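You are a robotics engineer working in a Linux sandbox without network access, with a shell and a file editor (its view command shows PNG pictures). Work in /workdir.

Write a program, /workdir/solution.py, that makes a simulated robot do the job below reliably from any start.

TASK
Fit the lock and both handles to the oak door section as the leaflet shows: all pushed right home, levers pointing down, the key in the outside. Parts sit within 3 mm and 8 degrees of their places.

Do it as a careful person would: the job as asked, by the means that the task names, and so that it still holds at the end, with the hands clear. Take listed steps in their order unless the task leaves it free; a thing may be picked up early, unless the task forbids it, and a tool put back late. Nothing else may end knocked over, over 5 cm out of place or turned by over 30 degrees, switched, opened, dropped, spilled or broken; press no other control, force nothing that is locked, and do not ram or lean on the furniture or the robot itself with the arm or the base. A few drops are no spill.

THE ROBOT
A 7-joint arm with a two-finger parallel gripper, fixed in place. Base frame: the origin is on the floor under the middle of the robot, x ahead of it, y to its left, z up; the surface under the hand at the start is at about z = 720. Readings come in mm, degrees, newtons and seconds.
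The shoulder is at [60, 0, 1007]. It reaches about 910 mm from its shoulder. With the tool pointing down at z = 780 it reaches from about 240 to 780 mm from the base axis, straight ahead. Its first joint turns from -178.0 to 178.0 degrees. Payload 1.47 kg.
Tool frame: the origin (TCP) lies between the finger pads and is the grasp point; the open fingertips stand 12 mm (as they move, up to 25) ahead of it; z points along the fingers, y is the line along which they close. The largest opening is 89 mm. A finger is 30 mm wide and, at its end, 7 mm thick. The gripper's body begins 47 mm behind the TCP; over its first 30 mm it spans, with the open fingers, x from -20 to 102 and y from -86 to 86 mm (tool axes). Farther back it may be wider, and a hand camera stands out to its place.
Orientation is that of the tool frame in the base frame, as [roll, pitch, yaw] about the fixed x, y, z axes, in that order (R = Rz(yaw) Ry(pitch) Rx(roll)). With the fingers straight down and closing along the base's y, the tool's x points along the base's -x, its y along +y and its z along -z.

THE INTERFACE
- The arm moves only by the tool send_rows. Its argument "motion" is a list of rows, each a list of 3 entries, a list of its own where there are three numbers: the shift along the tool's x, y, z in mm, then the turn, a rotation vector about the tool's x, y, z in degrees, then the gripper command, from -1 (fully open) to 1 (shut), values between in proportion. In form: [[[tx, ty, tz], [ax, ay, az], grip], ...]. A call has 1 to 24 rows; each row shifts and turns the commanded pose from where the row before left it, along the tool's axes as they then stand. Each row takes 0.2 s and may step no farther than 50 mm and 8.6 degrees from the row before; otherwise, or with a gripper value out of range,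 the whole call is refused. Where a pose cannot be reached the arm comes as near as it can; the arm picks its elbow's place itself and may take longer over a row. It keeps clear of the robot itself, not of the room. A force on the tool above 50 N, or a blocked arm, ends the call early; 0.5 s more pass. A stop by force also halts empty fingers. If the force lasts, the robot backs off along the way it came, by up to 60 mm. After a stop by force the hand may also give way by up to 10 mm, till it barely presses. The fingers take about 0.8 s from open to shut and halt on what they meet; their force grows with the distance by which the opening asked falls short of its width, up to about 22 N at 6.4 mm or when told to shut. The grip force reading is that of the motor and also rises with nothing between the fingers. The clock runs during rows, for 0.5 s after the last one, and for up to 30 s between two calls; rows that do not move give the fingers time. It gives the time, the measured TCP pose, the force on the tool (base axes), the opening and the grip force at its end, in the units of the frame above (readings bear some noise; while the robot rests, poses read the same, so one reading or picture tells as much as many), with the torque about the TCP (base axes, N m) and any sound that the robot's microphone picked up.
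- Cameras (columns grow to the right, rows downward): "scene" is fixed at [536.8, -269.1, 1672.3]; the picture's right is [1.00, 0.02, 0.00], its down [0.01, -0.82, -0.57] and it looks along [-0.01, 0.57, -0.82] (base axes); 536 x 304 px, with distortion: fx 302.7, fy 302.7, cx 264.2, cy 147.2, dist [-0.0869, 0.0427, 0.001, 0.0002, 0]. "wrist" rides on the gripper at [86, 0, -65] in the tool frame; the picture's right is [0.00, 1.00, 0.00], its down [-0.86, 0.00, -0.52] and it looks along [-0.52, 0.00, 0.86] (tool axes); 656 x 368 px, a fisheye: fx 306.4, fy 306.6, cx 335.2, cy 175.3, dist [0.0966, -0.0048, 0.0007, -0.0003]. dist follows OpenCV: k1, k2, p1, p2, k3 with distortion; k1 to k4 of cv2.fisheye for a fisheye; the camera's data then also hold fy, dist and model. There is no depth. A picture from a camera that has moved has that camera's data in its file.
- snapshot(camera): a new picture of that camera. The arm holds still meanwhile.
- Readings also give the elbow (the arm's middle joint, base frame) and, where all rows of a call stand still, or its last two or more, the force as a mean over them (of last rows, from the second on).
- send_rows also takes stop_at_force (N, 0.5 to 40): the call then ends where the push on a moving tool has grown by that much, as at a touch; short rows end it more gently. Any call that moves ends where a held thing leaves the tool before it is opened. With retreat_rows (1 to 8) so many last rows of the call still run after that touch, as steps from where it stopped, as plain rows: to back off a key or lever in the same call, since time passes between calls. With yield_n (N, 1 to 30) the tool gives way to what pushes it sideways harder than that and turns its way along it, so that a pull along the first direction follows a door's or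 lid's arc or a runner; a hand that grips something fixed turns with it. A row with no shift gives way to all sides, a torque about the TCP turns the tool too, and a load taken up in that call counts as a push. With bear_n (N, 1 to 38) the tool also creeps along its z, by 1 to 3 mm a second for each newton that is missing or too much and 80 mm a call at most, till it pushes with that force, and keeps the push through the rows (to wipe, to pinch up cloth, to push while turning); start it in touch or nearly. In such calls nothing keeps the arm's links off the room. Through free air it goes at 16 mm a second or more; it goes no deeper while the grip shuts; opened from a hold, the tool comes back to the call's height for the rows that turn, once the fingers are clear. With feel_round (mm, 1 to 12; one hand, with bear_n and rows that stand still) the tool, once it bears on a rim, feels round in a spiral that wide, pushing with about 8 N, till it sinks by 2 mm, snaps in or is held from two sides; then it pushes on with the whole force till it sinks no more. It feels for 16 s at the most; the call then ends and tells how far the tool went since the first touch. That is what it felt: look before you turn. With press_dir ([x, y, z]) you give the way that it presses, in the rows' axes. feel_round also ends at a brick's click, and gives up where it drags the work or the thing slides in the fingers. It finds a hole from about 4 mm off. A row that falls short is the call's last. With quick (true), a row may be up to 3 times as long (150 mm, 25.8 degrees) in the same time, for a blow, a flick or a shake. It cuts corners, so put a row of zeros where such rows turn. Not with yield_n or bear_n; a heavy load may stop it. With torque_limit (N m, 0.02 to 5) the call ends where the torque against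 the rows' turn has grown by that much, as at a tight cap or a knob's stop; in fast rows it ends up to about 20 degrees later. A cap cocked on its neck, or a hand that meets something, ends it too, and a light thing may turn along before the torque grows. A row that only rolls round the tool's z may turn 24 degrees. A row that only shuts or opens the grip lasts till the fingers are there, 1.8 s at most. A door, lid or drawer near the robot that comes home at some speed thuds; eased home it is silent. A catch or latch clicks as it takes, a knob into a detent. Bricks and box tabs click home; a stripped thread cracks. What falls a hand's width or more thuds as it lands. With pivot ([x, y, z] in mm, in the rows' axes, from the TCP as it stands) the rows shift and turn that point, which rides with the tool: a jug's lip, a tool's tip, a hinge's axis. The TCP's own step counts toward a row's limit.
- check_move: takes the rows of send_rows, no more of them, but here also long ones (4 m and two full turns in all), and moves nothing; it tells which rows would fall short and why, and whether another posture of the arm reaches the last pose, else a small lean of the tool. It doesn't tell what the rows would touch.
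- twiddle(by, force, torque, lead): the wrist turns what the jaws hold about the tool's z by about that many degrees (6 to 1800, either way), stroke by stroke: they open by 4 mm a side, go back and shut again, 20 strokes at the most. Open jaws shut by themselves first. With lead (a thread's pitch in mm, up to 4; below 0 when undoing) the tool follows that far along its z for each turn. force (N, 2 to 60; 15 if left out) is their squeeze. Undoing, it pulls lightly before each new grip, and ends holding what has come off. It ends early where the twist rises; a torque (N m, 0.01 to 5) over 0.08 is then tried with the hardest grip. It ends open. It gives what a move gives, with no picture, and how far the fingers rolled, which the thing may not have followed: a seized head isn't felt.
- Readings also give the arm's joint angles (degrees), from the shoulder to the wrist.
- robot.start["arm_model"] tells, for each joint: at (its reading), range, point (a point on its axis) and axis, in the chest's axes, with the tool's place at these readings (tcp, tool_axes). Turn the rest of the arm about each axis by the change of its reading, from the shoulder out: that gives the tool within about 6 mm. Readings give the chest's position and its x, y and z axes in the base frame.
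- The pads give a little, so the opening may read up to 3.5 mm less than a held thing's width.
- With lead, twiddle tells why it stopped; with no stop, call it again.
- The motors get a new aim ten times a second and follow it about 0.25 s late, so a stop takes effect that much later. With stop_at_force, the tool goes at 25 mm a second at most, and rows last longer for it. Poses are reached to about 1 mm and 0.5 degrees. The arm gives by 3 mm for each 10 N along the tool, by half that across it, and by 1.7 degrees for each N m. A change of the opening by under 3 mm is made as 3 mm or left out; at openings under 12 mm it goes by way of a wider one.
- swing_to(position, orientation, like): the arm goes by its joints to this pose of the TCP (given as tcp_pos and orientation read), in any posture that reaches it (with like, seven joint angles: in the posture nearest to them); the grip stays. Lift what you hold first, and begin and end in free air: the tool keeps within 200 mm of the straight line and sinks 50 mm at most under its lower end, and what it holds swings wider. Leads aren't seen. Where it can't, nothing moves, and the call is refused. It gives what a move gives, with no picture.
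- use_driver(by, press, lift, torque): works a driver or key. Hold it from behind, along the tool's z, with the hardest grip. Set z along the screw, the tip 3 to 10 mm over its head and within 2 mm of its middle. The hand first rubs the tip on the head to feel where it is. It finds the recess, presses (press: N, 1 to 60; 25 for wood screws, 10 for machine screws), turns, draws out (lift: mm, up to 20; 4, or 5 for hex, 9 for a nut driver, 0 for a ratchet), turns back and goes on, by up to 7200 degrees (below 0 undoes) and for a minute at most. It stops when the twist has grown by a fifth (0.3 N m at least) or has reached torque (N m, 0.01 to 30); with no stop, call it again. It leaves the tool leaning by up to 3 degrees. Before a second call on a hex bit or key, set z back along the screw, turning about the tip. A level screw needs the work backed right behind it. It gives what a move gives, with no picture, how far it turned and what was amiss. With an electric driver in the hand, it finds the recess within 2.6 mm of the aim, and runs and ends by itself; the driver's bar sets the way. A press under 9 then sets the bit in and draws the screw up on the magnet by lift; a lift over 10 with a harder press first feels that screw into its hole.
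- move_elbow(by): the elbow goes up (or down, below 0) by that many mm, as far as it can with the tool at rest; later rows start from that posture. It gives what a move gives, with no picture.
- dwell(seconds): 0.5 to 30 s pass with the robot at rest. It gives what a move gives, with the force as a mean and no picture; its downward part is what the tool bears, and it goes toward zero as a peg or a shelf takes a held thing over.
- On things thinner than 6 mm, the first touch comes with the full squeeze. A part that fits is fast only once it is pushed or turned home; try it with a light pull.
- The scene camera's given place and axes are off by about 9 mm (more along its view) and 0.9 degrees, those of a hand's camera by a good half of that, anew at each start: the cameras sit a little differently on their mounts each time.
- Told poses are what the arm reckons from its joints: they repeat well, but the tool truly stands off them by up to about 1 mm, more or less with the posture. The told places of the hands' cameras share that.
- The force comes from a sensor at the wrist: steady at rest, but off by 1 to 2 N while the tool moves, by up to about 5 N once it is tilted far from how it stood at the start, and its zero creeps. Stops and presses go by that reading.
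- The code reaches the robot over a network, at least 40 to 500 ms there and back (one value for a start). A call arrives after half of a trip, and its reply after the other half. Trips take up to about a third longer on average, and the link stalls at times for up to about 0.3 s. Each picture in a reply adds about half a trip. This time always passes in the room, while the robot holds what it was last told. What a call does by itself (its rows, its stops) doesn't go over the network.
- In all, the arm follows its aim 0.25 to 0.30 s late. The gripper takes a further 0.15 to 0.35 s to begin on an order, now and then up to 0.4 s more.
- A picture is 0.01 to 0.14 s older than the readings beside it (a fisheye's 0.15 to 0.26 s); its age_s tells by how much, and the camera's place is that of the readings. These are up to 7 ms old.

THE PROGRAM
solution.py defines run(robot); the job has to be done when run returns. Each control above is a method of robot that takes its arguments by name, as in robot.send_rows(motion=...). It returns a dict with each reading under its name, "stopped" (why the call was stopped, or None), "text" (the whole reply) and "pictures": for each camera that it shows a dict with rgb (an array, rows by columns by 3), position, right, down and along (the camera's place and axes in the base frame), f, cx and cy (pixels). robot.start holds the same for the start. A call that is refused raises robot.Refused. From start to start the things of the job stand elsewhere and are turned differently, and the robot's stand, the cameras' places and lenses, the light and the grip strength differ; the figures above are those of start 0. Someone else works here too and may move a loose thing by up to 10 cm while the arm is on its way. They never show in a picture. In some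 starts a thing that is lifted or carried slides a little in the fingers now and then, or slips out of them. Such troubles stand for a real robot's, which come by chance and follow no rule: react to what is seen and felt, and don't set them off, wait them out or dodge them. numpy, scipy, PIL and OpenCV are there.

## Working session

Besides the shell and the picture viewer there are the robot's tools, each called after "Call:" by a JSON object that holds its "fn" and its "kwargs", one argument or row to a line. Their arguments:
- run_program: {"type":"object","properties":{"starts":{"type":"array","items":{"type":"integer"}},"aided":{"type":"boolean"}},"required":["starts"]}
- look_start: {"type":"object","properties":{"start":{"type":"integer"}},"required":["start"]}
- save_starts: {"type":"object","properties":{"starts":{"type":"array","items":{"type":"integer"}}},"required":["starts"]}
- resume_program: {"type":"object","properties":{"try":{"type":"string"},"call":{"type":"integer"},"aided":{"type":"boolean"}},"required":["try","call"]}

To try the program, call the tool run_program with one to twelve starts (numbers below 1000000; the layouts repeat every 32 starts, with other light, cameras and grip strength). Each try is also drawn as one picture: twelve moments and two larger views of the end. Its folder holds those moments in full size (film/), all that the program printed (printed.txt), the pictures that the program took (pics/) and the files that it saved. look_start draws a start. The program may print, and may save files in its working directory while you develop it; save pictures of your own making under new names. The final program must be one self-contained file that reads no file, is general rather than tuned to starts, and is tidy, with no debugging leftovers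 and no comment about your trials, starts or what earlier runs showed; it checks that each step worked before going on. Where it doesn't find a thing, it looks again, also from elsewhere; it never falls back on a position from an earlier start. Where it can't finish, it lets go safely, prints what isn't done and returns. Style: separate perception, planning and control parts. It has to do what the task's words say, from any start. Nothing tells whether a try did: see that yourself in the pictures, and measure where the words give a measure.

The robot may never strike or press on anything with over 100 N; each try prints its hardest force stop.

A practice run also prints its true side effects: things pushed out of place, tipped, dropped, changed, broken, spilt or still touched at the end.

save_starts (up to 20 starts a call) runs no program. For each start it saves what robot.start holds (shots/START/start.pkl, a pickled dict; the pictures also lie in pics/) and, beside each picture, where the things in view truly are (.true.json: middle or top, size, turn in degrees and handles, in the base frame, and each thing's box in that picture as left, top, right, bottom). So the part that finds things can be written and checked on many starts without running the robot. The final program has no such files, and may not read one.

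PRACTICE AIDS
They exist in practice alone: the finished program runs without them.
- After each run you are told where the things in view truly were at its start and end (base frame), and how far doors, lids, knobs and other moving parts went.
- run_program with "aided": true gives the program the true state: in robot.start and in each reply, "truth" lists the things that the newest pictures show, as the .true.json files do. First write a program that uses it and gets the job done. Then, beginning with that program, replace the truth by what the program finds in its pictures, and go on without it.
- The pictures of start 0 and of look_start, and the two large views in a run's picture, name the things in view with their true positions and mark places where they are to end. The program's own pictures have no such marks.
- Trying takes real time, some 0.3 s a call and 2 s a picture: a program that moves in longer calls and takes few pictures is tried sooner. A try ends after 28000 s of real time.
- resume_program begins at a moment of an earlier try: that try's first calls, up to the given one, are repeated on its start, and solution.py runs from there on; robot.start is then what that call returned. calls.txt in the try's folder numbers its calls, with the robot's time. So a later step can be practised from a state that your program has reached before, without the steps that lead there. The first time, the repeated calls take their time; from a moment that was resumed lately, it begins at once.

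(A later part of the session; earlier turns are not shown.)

View /workdir/ov.png

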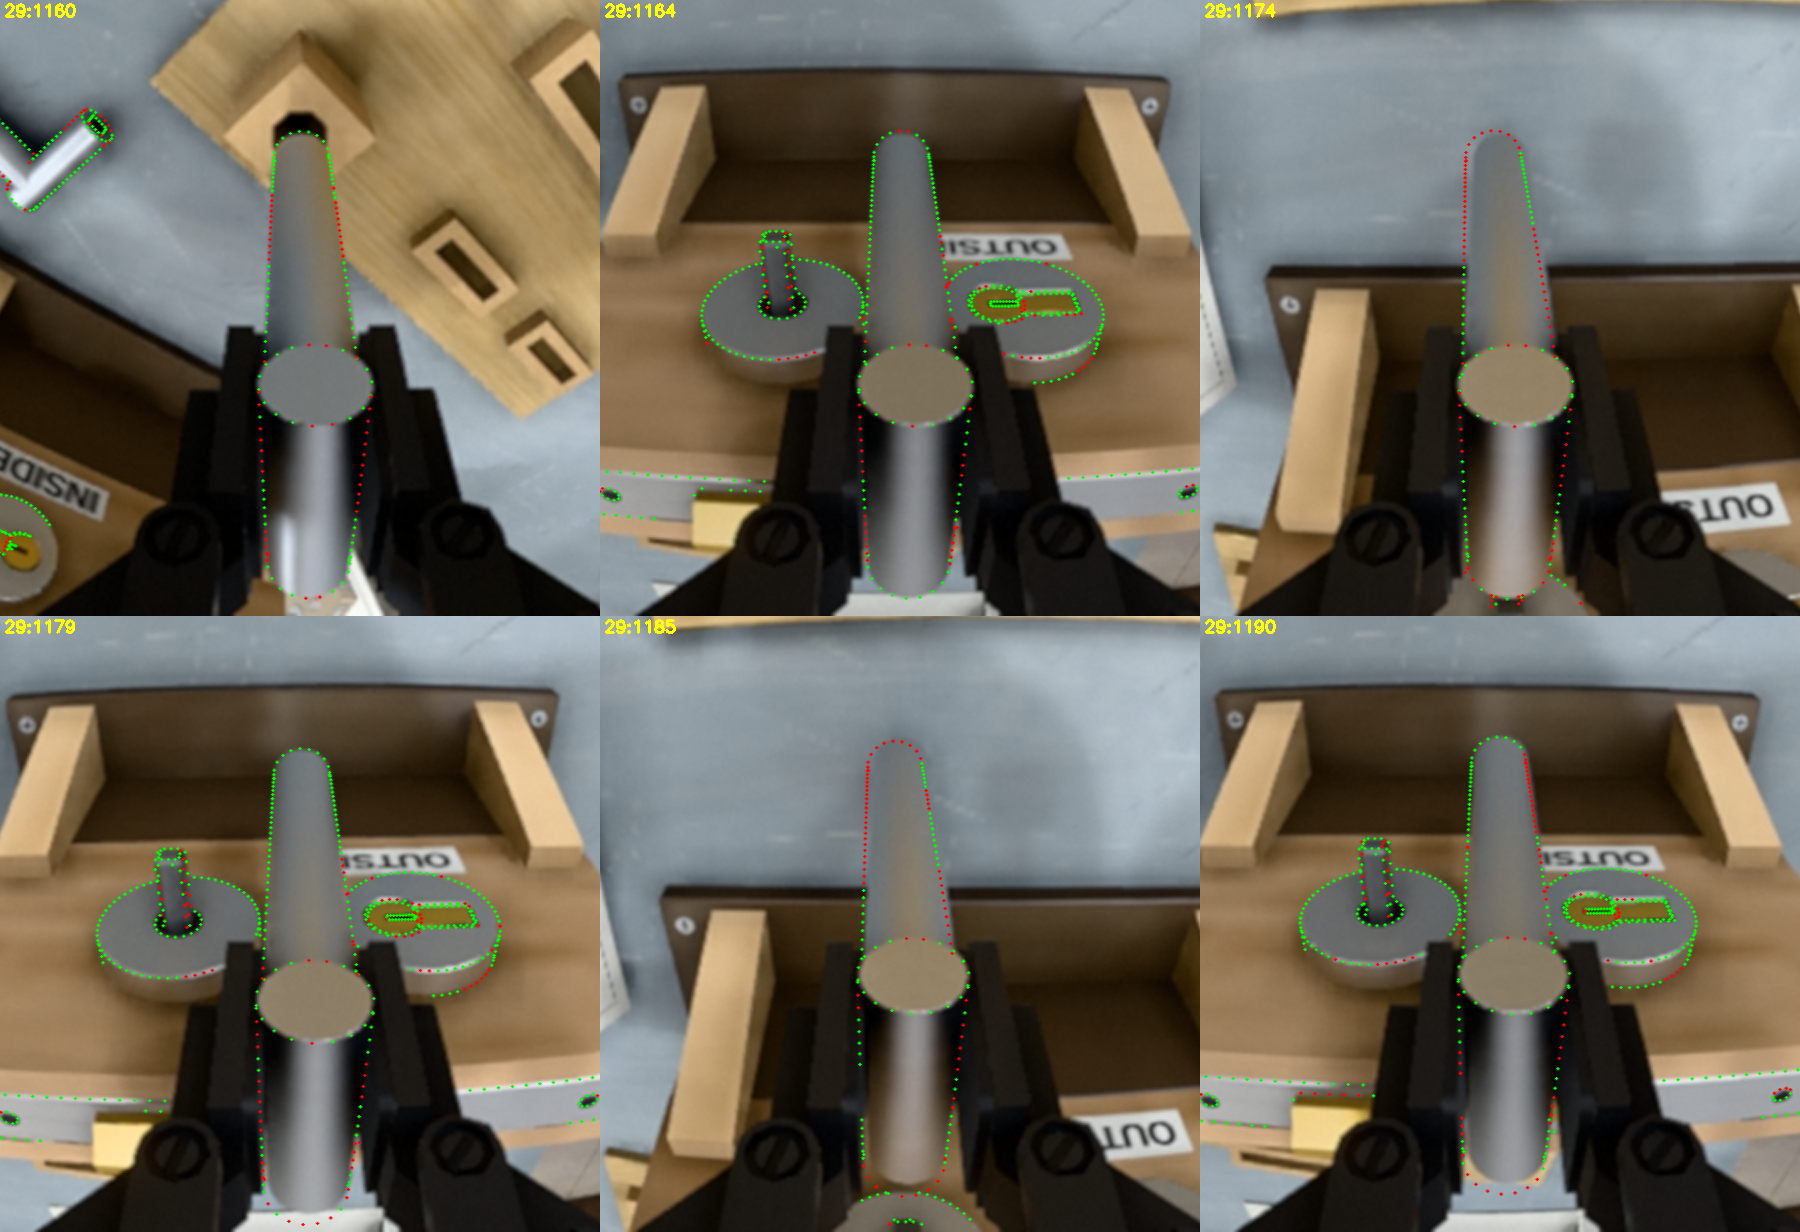

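```bash
cd /workdir; wc -l src/*.py; ls; cat build.py
```

```text
   106 src/arm.py
   177 src/cam.py
   120 src/debug.py
   113 src/fit.py
    83 src/geo.py
   147 src/grips.py
   413 src/job.py
    60 src/kin.py
    81 src/kinds.py
   158 src/models.py
   493 src/plan.py
   426 src/scene.py
   193 src/shape.py
  2570 total
a.png
bad1.pkl
bad2.pkl
bak
build.py
cal0.pkl
cal1.pkl
corr0.npy
dev.py
door0.npy
ds1.pkl
ds2.pkl
e1.py
e2.py
e3.py
e4.py
ed.py
fin.py
lab.py
lg
lv
mont.py
mount0.npy
mv.py
o1.txt
o2.txt
old
ov.png
ov.py
oz.py
p1.py
p2.py
p3.py
pics
pm.py
rect.py
rt.py
runs
se.py
shots
show.py
sm
solution.py
src
start0
sv.py
t1.py
t10.py
t11.py
t12.py
t13.py
t2.py
t20.py
t21.py
t22.py
t23.py
t24.py
t25.py
t26.py
t27.py
t28.py
t29.py
t3.py
t30.py
t31.py
t32.py
t33.py
t34.py
t35.py
t36.py
t37.py
t38.py
t39.py
t4.py
t40.py
t41.py
t42.py
t43.py
t44.py
t45.py
t46.py
t47.py
t48.py
t49.py
t5.py
t50.py
t51.py
t52.py
t53.py
t54.py
t55.py
t56.py
t57.py
t58.py
t59.py
t6.py
t60.py
t61.py
t62.py
t63.py
t64.py
t65.py
t66.py
t67.py
t68.py
t69.py
t7.py
t8.py
t9.py
tt.py
v
x20.py
x21.py
x22.py
x23.py
x24.py
x25.py
x26.py
x27.py
xdrop.py
xraw.py
import sys,pickle,base64,zlib
# build.py final | build.py dev [stop=N] [run=DIR call=N]
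MODS='geo shape models cam fit kinds scene kin grips plan arm job'.split()
src='\n\n'.join(open(f'src/{m}.py').read().rstrip('\n')+'\n' for m in MODS)
kw=dict(a.split('=') for a in sys.argv[2:])
if sys.argv[1]=='dev':
    res=None
    if 'run' in kw:
        D=pickle.load(open(f"runs/{kw['run']}/dev.pkl",'rb')); R=dict(D['states'][int(kw['call'])],start=D['start'])
        R['bench']=R['bench'].round(1)
        res=base64.b64encode(zlib.compress(pickle.dumps(R))).decode()
    src+=f"\nRESUME={res!r}\nSTOP={kw.get('stop')}\nCAP={kw.get('cap',3600)}\n"+open('src/debug.py').read()
    if 'extra' in kw: src+=open(kw['extra']).read()
open('solution.py','w').write(src)
```

```bash
cd /workdir; cat src/job.py | head -520
```

```text
# =============================================================================
# Control: the job
# =============================================================================

TOUCH = 4.0                         # N
PUSHES = 10, 10, 16, 25             # N, for a part that stays out
MOST_FEEDS = 9
MOST_MOVES = 90
MOST_SEARCHES = 4                   # of the whole bench, for one part
MOST_TRIES = 14                     # at moving one part


class Job:
    """Finds the parts, and fits them one by one."""

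    def __init__(self, robot):
        self.arm, self.scene, self.load, self.searches = Arm(robot), Scene(), None, 0
        self.nudged, self.troubles = Counter(), (Setback, robot.Refused, ValueError)
        self.planner = Planner(Kinematics(robot.start), self.arm.mount, self.scene)

    # ---- going and looking ----

    def travel(self, goal):
        """Go to the goal by a free way; whether there is one."""
        load = self.load and (self.load.part.shape, self.load.held)
        obstacles = self.planner.obstacles(self.load and self.load.part)
        if self.planner.gap(self.arm.tool, self.arm.width, obstacles, 0, load) < 0:
            self.arm.slide(raised(self.arm.tool, 40 * Z), 4, TOUCH)
        legs = self.planner.route(self.arm.tool, self.arm.q, goal, self.arm.width, obstacles, load)
        for leg in legs or ():
            start = self.arm.tool
            if not self.arm.go(leg):
                self.arm.slide(in_steps(self.arm.tool, start, 25, 5)[0], 3, 2 * TOUCH)
                self.arm.slide(raised(self.arm.tool, APPROACH * Z), 4, 2 * TOUCH)
                self.feel_load()
                raise Setback("the arm was stopped on its way")
        self.feel_load()
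        return legs is not None

    def go_to(self, goal):
        if not self.travel(goal):
            raise Setback("there is no free way")

    def rise(self, height):
        """Take the tool up to this height over the bench, if it is lower and there is a way."""
        if (rise := self.scene.height + height - self.arm.tool[2, 3]) > 0:
            self.travel(raised(self.arm.tool, rise * Z))

    def look_from(self, poses):
        return [self.arm.picture() for T in poses if self.travel(T)]

    def survey(self):
        """Find the door, set the camera's place by it, and find all else."""
        pictures = []
        for views, spots in self.planner.door_searches():
            pictures += self.look_from(views)
            if self.scene.find_door(spots, pictures):
                break
        else:
            raise Setback("the door section is not to be seen")
        pictures += self.look_from(self.planner.bench_views(0))
        self.scene.calibrate(pictures)
        self.scene.find_missing(pictures, self.scene.door.centre, BENCH_RADIUS)
        self.scene.calibrate(pictures + self.look_from(self.planner.door_views((-1, 1))))

    def search(self, pictures=()):
        """Look for what is missing: round the place where it was lost, or else over the whole bench, each time from other places."""
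        lost = list(self.scene.lost)
        self.searches = 0 if lost else self.searches + 1
        centre, radius = (np.r_[lost[0].centre[:2], self.scene.height], 250) if lost else (self.scene.door.centre, BENCH_RADIUS)
        at_door = self.scene.door.distance(centre[None], 160) < 160
        pictures = [*pictures, *self.look_from(self.planner.wide_views(centre) if lost else self.planner.bench_views(self.searches))]
        close = self.look_from(self.planner.door_views((-1, 1))) if at_door else []
        self.rise(330)
        self.scene.review(pictures + close, centre, radius)
        if not lost:
            self.scene.map_bench(pictures)
        for item in lost if close else ():
            self.scene.find_hanging(item, close)
        self.scene.find_missing(pictures + close, centre, radius, tumbled=True)
        self.scene.lost = []
        if close and self.scene.inspect(close):
            self.make_good((-1, 1))

    def examine(self, thing, count):
        """Look closely at this thing and its neighbours, and more widely for any that are gone."""
        pictures = self.look_from(self.planner.views_round(thing, count))
        self.scene.review(pictures, thing.centre, 130)
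        if self.scene.lost:
            self.search(pictures)
            raise Setback("something is not where it was")
        return pictures

    # ---- holding ----

    def feel_load(self):
        """Tell by the opening whether the load is still between the pads as it was."""
        if self.load and not self.load.in_doubt and abs(self.arm.width - self.load.contact.width) > 3.5:
            self.arm.rest(5)
            self.load.in_doubt = True
        if self.load and self.arm.width < 1.2:
            part, self.load, part.T = self.load.part, None, self.arm.tool @ self.load.held
            part.home = self.planner.entered(part)
            self.scene.forget(part)
            self.arm.open_to(12)
            raise Setback(f"the {part.kind.name} slipped from the fingers")

    def watch_load(self):
        """Take a picture, and see in it how the load sits in the fingers."""
        self.feel_load()
        picture, part = self.arm.picture(), self.load.part
        self.load.see(picture.in_tool_frame(self.scene.without(part)))
        part.T = picture.tool @ self.load.held
        return picture

    def trust_load(self, site):
        """A load whose pose is in doubt goes nowhere but onto the bench."""
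        if self.load.in_doubt and site.base is not None:
            raise Setback(f"the {self.load.part.kind.name} has moved far in the fingers")

    def held_grip(self):
        return Grip(self.load.contact, inv(self.load.held), 0.0, self.load.exact)

    def pick(self, part, move):
        take, grip = move.take, move.grip
        self.arm.open_to(take.opening)
        self.go_to(raised(take.tool, APPROACH * take.away))
        try:
            for gap, step in ((20, 4), (0, 1.0)):
                if not self.scene.confirm(part, self.arm.picture()):
                    raise Setback(f"the {part.kind.name} is not where it was")
                goal = raised(part.T @ grip.tool, gap * take.away)
                if not self.arm.slide(goal, step, TOUCH) and gap_between(self.arm.tool, goal)[0] > 2.5:
                    raise Setback(f"the hand met something on its way to the {part.kind.name}")
            self.scene.confirm(part, self.arm.picture())
            load = Load(part, grip, self.arm.tool)
            self.arm.open_to(0)
            if abs(self.arm.width - grip.width) > 2.5:
                raise Setback(f"the fingers did not close right on the {part.kind.name}")
            load.see(self.arm.picture().in_tool_frame(self.scene.without(part)))
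            if not self.arm.slide(raised(self.arm.tool, take.lift), 4, 14) and self.arm.rest(5) > 1.2:
                raise Setback(f"the {part.kind.name} does not come up")
        except Setback:
            part.failed.append(grip)
            self.let_go(take)
            raise
        self.load = load
        self.watch_load()

    def let_go(self, stance):
        self.load = None
        self.arm.open_to(stance.opening)
        self.arm.slide(raised(self.arm.tool, 12 * stance.away), 3)
        self.arm.slide(raised(self.arm.tool, (APPROACH - 12) * stance.away), 12)

    def park(self):
        """Put the load away, and make good whatever it has pushed out of place."""
        self.watch_load()
        move = self.planner.parking(self.load.part, self.held_grip(), self.load.in_doubt)
        with contextlib.suppress(Setback):
            if move is not None:
                self.put(move)
        if self.load:
            self.set_down()
        if self.scene.fitted():
            self.make_good((-1, 1))

    def set_down(self):
        """Lower the load onto a free spot of the bench, however it comes to lie."""
        part = self.load.part
        any(self.travel(T) for T in self.planner.over_free_spots(part, self.load.held))
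        height = apply(self.arm.tool @ self.load.held, part.shape.outline)[:, 2].min() - self.scene.height
        self.arm.slide(raised(self.arm.tool, -(height + 10) * Z), 1.5, TOUCH)
        part.T = self.arm.tool @ self.load.held
        self.let_go(Stance(self.arm.tool, Z, self.arm.width + 12, 0))

    def nudge(self, part):
        """Push or drag the part to where the fingers have room; each time it goes another way."""
        self.nudged[part.kind] += 1
        pushes, drags = ([(*nudge, on_top) for nudge in itertools.islice(self.planner.nudges(part, on_top), 2)] for on_top in (False, True))
        if not (nudges := pushes[:1] + drags[:1] + pushes[1:] + drags[1:]):
            raise Setback(f"there is no way to get at the {part.kind.name}")
        start, shove, on_top = nudges[(self.nudged[part.kind] - 1) % len(nudges)]
        self.arm.open_to(0)
        self.go_to(raised(start, APPROACH * Z))
        if self.arm.slide(raised(start, 4 * on_top * Z), 3, TOUCH):
            if on_top:
                self.arm.press(raised(start, -14 * Z), 9 if part.kind is LOCK else 4)
            before = self.arm.tool
            self.arm.slide(raised(self.arm.goal, shove - on_top * (2.7 if part.kind is LOCK else 1.3) * Z), 2, 12)
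            part.T = raised(part.T, (self.arm.tool - before)[:3, 3] * (1, 1, 0) - 6 * (not on_top) * unit(shove))
        self.arm.slide(raised(self.arm.tool, APPROACH * Z), 8)

    def make_room(self, part):
        """Move the part, or one that is in its way, into the open."""
        for thing in [part, *self.scene.neighbours(part, 25)] if len(part.failed) < 3 else ():
            if self.planner.clearing(thing) and thing is not part:
                self.examine(thing, 3)
            if move := self.planner.clearing(thing):
                self.pick(thing, move)
                return self.park()
        part.failed.clear()
        if not self.scene.in_holder(part):
            self.nudge(part)

    # ---- putting in ----

    def sound(self, site):
        """Touch the door's top with the load's leading end, which tells its height better than a picture."""
        load, touches = self.load, []
        for resting, point in self.planner.soundings(load.part.kind, site):
            if not touches:
                self.go_to(raised(resting, 16 * Z) @ inv(load.held))
                self.watch_load()
                self.trust_load(site)
            self.arm.slide(raised(resting, 3 * Z) @ inv(load.held), 2, TOUCH)
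            touches.append((self.arm.touch_down(8, 0.6), point))
            self.arm.slide(raised(self.arm.tool, 8 * Z), 4)
        self.arm.slide(raised(self.arm.tool, -30 * site.way), 10)
        load.touches, load.in_doubt = touches, load.in_doubt or any(tool is None for tool, _ in touches)
        self.trust_load(site)

    def aim(self, site):
        """Look at the load and the site; where the load has to go, by the arm's own reckoning."""
        picture, load = self.watch_load(), self.load
        told = picture.tool
        target = told @ inv(self.scene.register(picture, site.base)) @ self.scene.target(load.part, site, picture)
        if load.touches and site.sideways:
            heights = [apply(inv(self.scene.door.T) @ tool @ load.held, point)[2] for tool, point in load.touches]
            roll = np.degrees((heights[0] - heights[-1]) / (2 * FITTINGS[load.part.kind].pegs or 1))
            target = nudged(target, site.way, 0, np.mean(heights) - (target - site.T)[2, 3], roll)
            load.in_doubt |= abs(np.mean(heights)) > 5
        self.trust_load(site)
        return target

    def approach(self, site):
        """Bring the load right before its site; where it has to go."""
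        for _ in range(4):
            self.trust_load(site)
            if site.sideways:
                self.sound(site)
            self.go_to(raised(site.T, -(site.depth + 24) * site.way) @ inv(self.load.held))
            self.lead(self.aim(site), site, site.depth + 5, 4)
            target = self.aim(site)
            if self.load.touches or not site.sideways:
                return target
            self.lead(target, site, site.depth + 24, 4, None)
        raise Setback(f"the {self.load.part.kind.name} doesn't stay put in the fingers")

    def short_of(self, target, site):
        return (target - self.arm.tool @ self.load.held)[:3, 3] @ site.way

    def lead(self, target, site, short, step, force=TOUCH):
        """Lead the load to this far short of the target; how far short it comes to be."""
        self.arm.slide(raised(target, -short * site.way) @ inv(self.load.held), step, force)
        return self.short_of(target, site)

    def feed(self, target, site, short, end):
        """Lead the load on from this far short of the target, slowly at first; how far short it comes to be."""
        for goal, step in ((max(end, short - 12), 0.6), (end, 1.2)):
            if short > goal and (short := self.lead(target, site, goal, step)) > goal + 1:
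                break
        return short

    def work_in(self, site, end, enough):
        """Lead the load in; how far short it comes to be. A lead-in moves it as it pushes; on a rim it feels round."""
        aim, short = self.approach(site), site.depth + 5
        offset, feels = np.zeros(3), itertools.cycle(FEELS)
        feel = next(feels)
        for _ in range(MOST_FEEDS if site.depth else 1):
            target = nudged(raised(aim, offset), site.way, *feel)
            self.lead(target, site, short, 1.0, None)
            unloaded = self.arm.force
            short = self.feed(target, site, short, end)
            if enough <= short < 15 and FITTINGS[self.load.part.kind].pegs:
                self.arm.feel_in(site.way, 2, 10)
                return self.short_of(target, site)
            if short < enough:
                break
            push = self.arm.force - unloaded
            sideways = push - (push @ site.way) * site.way
            if np.linalg.norm(sideways) > 0.6 and np.linalg.norm(offset + 0.6 * unit(sideways)) < 3:
                offset = offset + 0.6 * unit(sideways)
            else:
                feel = next(feels)
            short = self.lead(target, site, short + 2.5, 1.5, None)
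            self.watch_load()
            if self.load.in_doubt:
                break
        return short

    def put(self, move):
        """Bring the load to its site, and let it go once it is borne there; whether that worked.

        The spindle slides more easily than the first lever goes on, so that lever is pressed home while it bears on it.
        """
        site, part = move.site, self.load.part
        end, enough = (move.leave.short, FITTINGS[part.kind].most_short + 1.5) if site.home is not None else (-1.5, 3) if site.base else (-6, 12)
        lever = part.kind is LEVER and site.home is not None
        first_lever = lever and self.scene.unfitted(LEVER) == 2
        for _ in range(2):
            short = self.work_in(site, 15, 17) if first_lever else self.work_in(site, end, enough)
            if first_lever and short < 17 and self.arm.touch_down(6, 2) is not None or lever and short < enough:
                self.arm.press(raised(self.arm.tool, (short - end + 3) * (site.way + 0.04 * first_lever * Z)), 10)
                short = self.short_of(site.T, site)
            if short < enough and (not site.sideways or self.arm.touch_down(6, 1.5) is not None):
                self.feel_load()
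                self.scene.place(part, site, max(short, 0))
                self.let_go(move.leave)
                return True
            self.arm.slide(raised(self.arm.tool, (self.short_of(site.T, site) - site.depth - 24) * site.way), 3)
        return False

    def push(self, part, way, force):
        """Push a part that is in the door towards its home, with the fingers."""
        opening, above, start, end = self.planner.pushing(part, way)
        self.arm.open_to(opening)
        self.go_to(above)
        picture = self.arm.picture()
        bias = picture.tool.copy() @ inv(self.scene.register(picture, self.scene.door))
        if self.arm.slide(bias @ start, 4, TOUCH):
            self.arm.press(bias @ end, force)
            part.T = self.scene.home_of(part)
            self.arm.slide(bias @ raised(end, -10 * way), 5)
        self.arm.slide(raised(self.arm.tool, APPROACH * Z), 15)

    def make_good(self, sides):
        """Look at the door from these sides, and push home whatever stands out; whether all is home."""
        pushes = Counter()
        while proud := self.scene.inspect(self.look_from(self.planner.door_views(sides))):
            carriers = [part for part in proud if part.kind.through]        # other parts ride on these
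            if any(pushes[part] == len(PUSHES) for part in proud):
                return False
            for part in carriers or proud:
                self.push(part, self.scene.way_home(part), PUSHES[pushes[part]])
                pushes[part] += 1
            sides = (-1, 1)
        return True

    def advance(self, part, in_doubt):
        """Move the part once: into the door, or to where it can be taken better."""
        if not self.scene.reconsider(part, self.examine(part, 3), in_doubt):
            raise Setback(f"what was taken for a {part.kind.name} is another part")
        move = self.planner.next_move(part) if len(part.failed) < 3 else None
        if move is None:
            self.make_room(part)
            raise Setback(f"the fingers had no room at the {part.kind.name}")
        if move.site.base in self.scene.of(*BOARDS):
            self.examine(Thing(part.shape, move.site.T), 2)
        self.pick(part, move)
        move = self.planner.carry_on(part, self.held_grip(), move)
        if move is None:
            return self.park()
        if not self.put(move):
            raise Setback(f"the {part.kind.name} does not go in")
        if part.home is not None:
            self.push(part, move.site.way, 10)
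            self.make_good(self.scene.sides_of(move.site.way) if part.kind.anchor is None else (-1, 1))

    def next_step(self):
        """The kinds of part that the first unfinished step still needs."""
        return next(filter(None, ([kind for kind in kinds if self.scene.unfitted(kind)] for kinds in STEPS)), [])

    def assemble(self):
        """Work through the steps, going back to one that has come undone; whether all is home in the end."""
        tries, setbacks = Counter(), Counter()
        for _ in range(MOST_MOVES):
            kinds = self.next_step()
            loose = [part for part in self.scene.of(*kinds) if part.home is None and tries[part.kind] < MOST_TRIES * len(part.kind.homes)]
            part = min(loose, key=lambda part: (setbacks[part], not self.scene.at_door(part), kinds.index(part.kind)), default=None)
            searches = MOST_SEARCHES if any(map(self.scene.lacks, kinds)) and not part else 2 * bool(kinds)
            try:
                if self.load:
                    self.park()
                elif self.scene.lost or self.scene.missing() and self.searches < searches:
                    self.search()
                elif part:
                    tries[part.kind] += 1
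                    self.advance(part, setbacks[part] > 0)
                elif kinds or setbacks[None, 0] >= 3:
                    break
                elif self.make_good((-1, 1)) and not self.next_step():
                    return True
                else:
                    raise Setback("not all parts are home")
            except self.troubles as trouble:
                print(f"Trying again: {trouble}.")
                setbacks[part or (None, len(kinds))] += 1
        return False

    def withdraw(self):
        """Leave nothing in the hand, and the hand clear."""
        with contextlib.suppress(*self.troubles):
            if self.load:
                self.set_down()
            self.rise(330)

    def run(self):
        done = False
        try:
            self.survey()
            done = self.assemble()
        except self.troubles as trouble:
            print(f"Giving up: {trouble}.")
        finally:
            self.withdraw()
            undone = [kind.name for kinds in STEPS for kind in kinds for _ in range(self.scene.unfitted(kind))]
            print("All parts are fitted and home." if done else
                  f"Not fitted: {', '.join(undone)}." if undone else "Not all parts could be pushed right home.")


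def run(robot):
    Job(robot).run()
```

```bash
cd /workdir; cat src/plan.py | head -260
```

```text
# =============================================================================
# Planning: free paths, views, and how to move a part
# =============================================================================

ARM_RADIUS = 58.0
APPROACH = 60.0                     # length of the straight way to and from a grip
LEAST_GAP = 0.9
LONGEST_SWING = 50.0                # degrees, of any joint but the last
REGRIP_COST = 3.0
OVERHANG = 6.0                      # of a part's leading end, when it is to touch the door's top


def raised(T, offset):
    """The pose moved by this offset in the base frame."""
    return shift(offset) @ T


def steepness(poses):
    """The angles between the tool's z and straight down."""
    return np.degrees(np.arccos(np.clip(-poses[..., 2, 2], -1, 1)))


def in_steps(A, B, length, angle):
    """Poses from A, left out, to B in even steps that are no larger than these."""
    count = max(1, int(np.ceil(np.max(np.divide(gap_between(A, B), (length, angle))))))
    return [blend(A, B, k / count) for k in range(1, count + 1)]


def runs_to_ends(poses):
    """For each pose of a path, how far it is along the path from the start and from the end."""
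    run = np.cumsum([0] + [np.dot(gap_between(A, B), (1, 1.5)) for A, B in zip(poses, poses[1:])])
    return run, run[-1] - run


def refined(poses, least):
    """The path in steps that shrink to this length towards its ends."""
    room = np.minimum(*runs_to_ends(poses))
    steps = least + 0.3 * np.minimum(room[:-1], room[1:])
    return poses[:1] + [T for A, B, step in zip(poses, poses[1:], steps) for T in in_steps(A, B, step, step / 1.5)]


def nudged(T, way, sideways, upwards, roll):
    """The pose moved across the way, and rolled about it."""
    about = frame(T[:3, 3], Z if abs(way[2]) < 0.7 else T[:3, 1], way)
    return about @ twist((upwards, sideways, 0, 0, 0, roll)) @ inv(about) @ T


class Leg:
    """A piece of a way: tool poses to follow and, if the arm may swing there instead, the posture at its end."""

    def __init__(self, poses, posture=None):
        self.poses, self.posture = poses, posture


class Site:
    """A place for a part on a base, if any, reached straight along way; it meets something from depth short of it on."""

    def __init__(self, local, base=None, way=-Z, depth=0.0, cost=0.0, home=None):
        self.local, self.base, self.way, self.depth, self.cost, self.home = local, base, way, depth, cost, home

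    @property
    def T(self):
        return self.local if self.base is None else self.base.T @ self.local

    @property
    def sideways(self):
        return abs(self.way[2]) < 0.7


class Stance:
    """The tool's pose where it takes or leaves a part, and the way by which the open hand comes or goes.

    A part that is taken comes free by the shift lift; one that is left is still short of its site by short.
    """

    def __init__(self, tool, away, opening, cost):
        self.tool, self.away, self.opening, self.cost, self.lift, self.short = tool, away, opening, cost, None, 0.0


class Move:
    """A part taken with a grip and left at a site, or just anywhere if that is None."""

    def __init__(self, grip, take, site, leave, cost):
        self.grip, self.take, self.site, self.leave, self.cost = grip, take, site, leave, cost


class Planner:
    """Finds ways for the arm among the things of the scene."""

    def __init__(self, kinematics, mount, scene):
        self.kinematics, self.mount, self.scene = kinematics, mount, scene
        column = Shape().prism(arc((0, 0), 80, count=13)[:-1], -270, 80).prism(arc((0, 0), 175, count=13)[:-1], -400, -264)
        self.body = Thing(column, shift(kinematics.shoulder))

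    def obstacles(self, *left_out):
        """All things but these, and the room where a part that was lost up at the door may have stayed."""
        ghosts = [item for item in self.scene.lost if self.scene.at_door(item) and item.centre[2] > self.scene.height + 100]
        return [*self.scene.without(*left_out), *self.scene.walls, *ghosts]

    def postures(self, poses, near=None):
        """Postures for the poses, and whether the arm takes them with ease."""
        q, reached = self.kinematics.inverse(np.array(poses), near)
        return q, reached & (q[:, 1] > -32) & (np.abs(q[:, 2]) < 60) & (q[:, 5] > 12) & (np.abs(q[:, 6]) < 170)

    def gap(self, tool, opening, obstacles, limit, load=None):
        """The least gap, up to limit, from the obstacles and the bench to the hand and its load."""
        hand = Thing(hand_shape(round(opening)), tool)
        for thing in [hand] if load is None else [hand, Thing(load[0], tool @ load[1])]:
            limit = min(limit, apply(thing.T, thing.shape.outline)[:, 2].min() - self.scene.height)
            for obstacle in (*obstacles, self.body):
                limit = thing.clearance(obstacle, limit) if limit > -1 else limit
        return limit

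    def arm_gap(self, q, obstacles, limit):
        """The least gap, up to limit, from the obstacles and the bench to the forearm in these postures."""
        joints = self.kinematics.forward(q)[1].swapaxes(0, 1)
        axis = np.r_[np.linspace(joints[3], joints[5], 9), np.linspace(joints[5], joints[6], 3)].reshape(-1, 3)
        gaps = [obstacle.distance(axis, ARM_RADIUS + limit + 1) for obstacle in obstacles]
        return min(limit, min([axis[:, 2].min() - self.scene.height, *gaps]) - ARM_RADIUS)

    def arm_is_free(self, poses, obstacles, least_gap=5):
        q, reached = self.postures(poses)
        return reached.all() and self.arm_gap(q, obstacles, least_gap) >= least_gap

    # ---- paths ----

    def route(self, start, posture, goal, opening, obstacles, load=None):
        """Legs that lead freely from start, in this posture, to the goal; None if there are none."""
        end, reached = self.postures([goal])
        for caution in (1, 0.25) if reached[0] else ():
            for tops in self.tops(start, goal, lambda T: self.gap(T, opening, obstacles, 30, load)):
                (first, last), reached = self.kinematics.inverse(tops, np.r_[[posture], end], tuck=(0, 0.3))
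                if (reached[0] or gap_between(start, tops[0])[0] < 1) and (self.postures(tops[1:])[1][0] if caution == 1 else reached[1]):
                    sweep = np.linspace(first, last, int(np.abs(last - first).max() / 4) + 2)
                    rise, descent = [start, *in_steps(start, tops[0], 25, 6)], [tops[1], *in_steps(tops[1], goal, 25, 6)]
                    poses = [*rise, *self.kinematics.forward(sweep)[0][1:-1], *descent]
                    if self.is_free(poses, sweep, opening, obstacles, load, caution):
                        if load is None and len(sweep) > 5:
                            return self.legs(rise, sweep, descent, 10 * caution ** 0.5)
                        return [Leg(refined(poses, 10 * caution ** 0.5)[1:])]
        return None

    def legs(self, rise, sweep, descent, step):
        """A way up, across and down as legs; the sweep is cut into swings so short that they hardly bulge."""
        across = [*self.kinematics.forward(sweep)[0][:-1], descent[0]]
        pieces = np.array_split(np.arange(1, len(sweep)), int(np.abs(sweep[-1] - sweep[0])[:6].max() / LONGEST_SWING) + 1)
        up, down = ([Leg(refined(poses, step)[1:])] if gap_between(poses[0], poses[-1])[0] > 1 else [] for poses in (rise, descent))
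        return [*up, *(Leg([across[k] for k in piece], sweep[piece[-1]]) for piece in pieces), *down]

    def tops(self, start, goal, room):
        """Yield pairs of poses over the start and the goal: right over them, nearer to the robot, and where there is most room."""
        def inward(T, pull):
            outward = (T[:3, 3] - self.kinematics.shoulder) * (1, 1, 0)
            return -np.clip(np.linalg.norm(outward) - 420, 0, pull) * unit(outward)

        def roomiest(T):
            return max((70 * level(angle) for angle in range(0, 360, 45)),
                       key=lambda lean: min(room(raised(T, share * (lean + 200 * Z))) - 25 * share for share in (0.1, 0.2, 0.35, 0.5, 0.7)))

        for pull in (0, 70, 160, None):
            leans = [roomiest(T) if pull is None else inward(T, pull) for T in (start, goal)]
            for height in self.scene.height + np.array([0, 130, 200, 270, 340, 420])[int(gap_between(start, goal)[0] > 100):]:
                yield np.array([raised(T, max(0, height - T[2, 3]) * Z + lean) for T, lean in zip((start, goal), leans)])

    def is_free(self, poses, sweep, opening, obstacles, load, caution):
        """Whether a path keeps clear of everything, the more so the farther it is from its ends."""
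        q, reached = self.kinematics.inverse(np.array(poses))
        reached[0] = True
        if self.arm_gap(np.r_[q[reached], sweep], obstacles, 4) < self.arm_gap(np.r_[q[:1], sweep[:1]], obstacles, 6) - 2:
            return False
        poses = refined(poses, 4)
        needs = np.clip(0.15 * caution * np.minimum(*runs_to_ends(poses)) - 1, -0.5, 20 * caution ** 0.5)
        order = np.argsort(np.arange(len(poses)) * 0.618 % 1)
        return all(self.gap(poses[k], opening, obstacles, needs[k], load) >= needs[k] for k in order)

    # ---- views ----

    def viewpoint(self, target, side, slant, distance):
        """The tool's pose from which the camera sees the target just clear of the fingers.

        The camera stands towards the heading side from the target, slant degrees off the vertical.
        """
        sight = self.mount.T[:3, :3] @ apply(turn(X, 8), Z)
        T = frame((0, 0, 0), level(side), -Z) @ turn(Y, np.degrees(np.arctan2(-sight[0], sight[2])) - slant)
        return raised(T, target - apply(T, self.mount.T[:3, 3] + distance * sight))

    def views(self, target, options, least_gap=25):
        """Of the options (side, slant, distance), in their order, the tool poses that are reached and free."""
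        poses, obstacles = [self.viewpoint(target, *option) for option in options], self.obstacles()
        for T, q, reached in zip(poses, *self.postures(poses)):
            if reached and self.arm_gap(q, obstacles, self.gap(T, FULL_OPENING, obstacles, least_gap)) >= least_gap:
                yield T

    def one_view_each(self, wishes):
        """For each (target, side, slant, distance) the view asked for, or one much like it."""
        changes = sorted(itertools.product((0, -20, 20), (0, -9, 9, -18, 18)), key=lambda change: np.abs(change) @ (1, 2.1))
        for target, side, slant, distance in wishes:
            yield from itertools.islice(self.views(target, [(side + a, slant + b, distance + 1.5 * abs(b)) for a, b in changes]), 1)

    def door_searches(self):
        """Rounds of views from high over the bench, each with the spots at which the door may stand."""
        base = self.kinematics.shoulder * (1, 1, 0) + BENCH_HEIGHT * Z
        spots = spots_round(base, 700)
        for sides in ((55, 25, -5), (-35, 10, 40, 80), (110, -65)):
            yield self.one_view_each((base + 500 * level(side), side, 2, 500) for side in sides), spots[cdist(spots, [base])[:, 0] > 300]

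    def bench_views(self, round_number):
        """Three rows of views along the bench, the last one of what stands behind the door; they differ from round to round."""
        ahead, stagger = heading(self.scene.foot[:3, 0]), (0, 50, -50)[round_number % 3]
        rows = [(-70, y, 0, 14, 405) for y in (-340, -120, 120, 340)] + [(150, y, 0, -14, 405) for y in (340, 120, -120, -340)]
        rows += [(300, y, 120, -28, 400) for y in (-220, 150) if round_number == 0]
        return self.one_view_each((apply(self.scene.foot, (x - abs(stagger), y + stagger, z)), ahead - stagger / 2, slant, distance)
                                  for x, y, z, slant, distance in rows)

    def door_views(self, sides):
        """Two close views of each of these sides of the door."""
        ahead = heading(self.scene.door.T[:3, 0])
        return self.one_view_each((apply(self.scene.door.T, (x, 30 * side, -50)), ahead + side * swing, slant, distance)
                                  for side in sides for x, swing, slant, distance in ((-10, 115, 32, 235), (10, 62, 50, 215)))

    def wide_views(self, centre):
        ahead = heading(centre - self.kinematics.shoulder)
        return self.one_view_each((centre, ahead + swing, slant, 390) for swing, slant in ((-70, 18), (0, -10), (70, 18)))

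    def views_round(self, item, count):
        """Tool poses for close looks at the item from different sides."""
        options = itertools.product(range(0, 360, 30), (-25, -5, 15, 35), (200, 270))
        points, others = apply(item.T, item.shape.points), self.scene.without(item)
        poses = list(self.views(item.centre, list(options), 35))
        eyes = np.array([apply(T, self.mount.T[:3, 3]) for T in poses]).reshape(-1, 3)
        shown = np.array([1 - np.any([other.hides(eye, points) for other in others], 0).mean() for eye in eyes])
        worth, chosen = 3 * shown - np.linalg.norm(eyes - item.centre, axis=1) / 200 - steepness(np.reshape(poses, (-1, 4, 4))) / 100, []
        for _ in range(min(count, len(poses))):
            spread = cdist(unit(eyes - item.centre), unit(eyes[chosen] - item.centre)).min(1, initial=0.9)
            chosen.append(np.argmax(worth + 2 * spread))
        return sorted((poses[k] for k in chosen), key=lambda T: wrap(heading(T[:, 0]) - heading(item.centre)))

    # ---- moving parts ----

    def stance(self, tool, part, width, openings, obstacles):
        """The best way for the open hand to or from a part that it holds with the tool at this pose."""
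        tight, best = self.gap(tool, width, obstacles, 4), None
        for opening, away in itertools.product(openings, (-tool[:3, 2], Z)) if tight > LEAST_GAP else ():
            opening, gap = min(opening, FULL_OPENING), tight
            poses = [raised(tool, length * away) for length in (0, 8, 20, 38, APPROACH)]
            for T in poses:
                if gap > LEAST_GAP:
                    gap = Thing(hand_shape(round(opening)), T).clearance(part, self.gap(T, opening, obstacles, gap))
            cost = (4 - gap) / 2.5 + (openings[0] - opening) / 30
            if gap > LEAST_GAP and (best is None or cost < best.cost - 0.05) and self.arm_is_free(poses[::4], obstacles):
                best = Stance(tool, away, opening, cost)
            if best is not None and gap >= tight - 0.1:
                break
        return best

    def lifts(self, part, obstacles):
        """The shifts by which the part comes free: straight up if it can, else aslant."""
        def room(way):
            return min(Thing(part.shape, raised(part.T, way)).clearance(other, 0) for other in obstacles)
```

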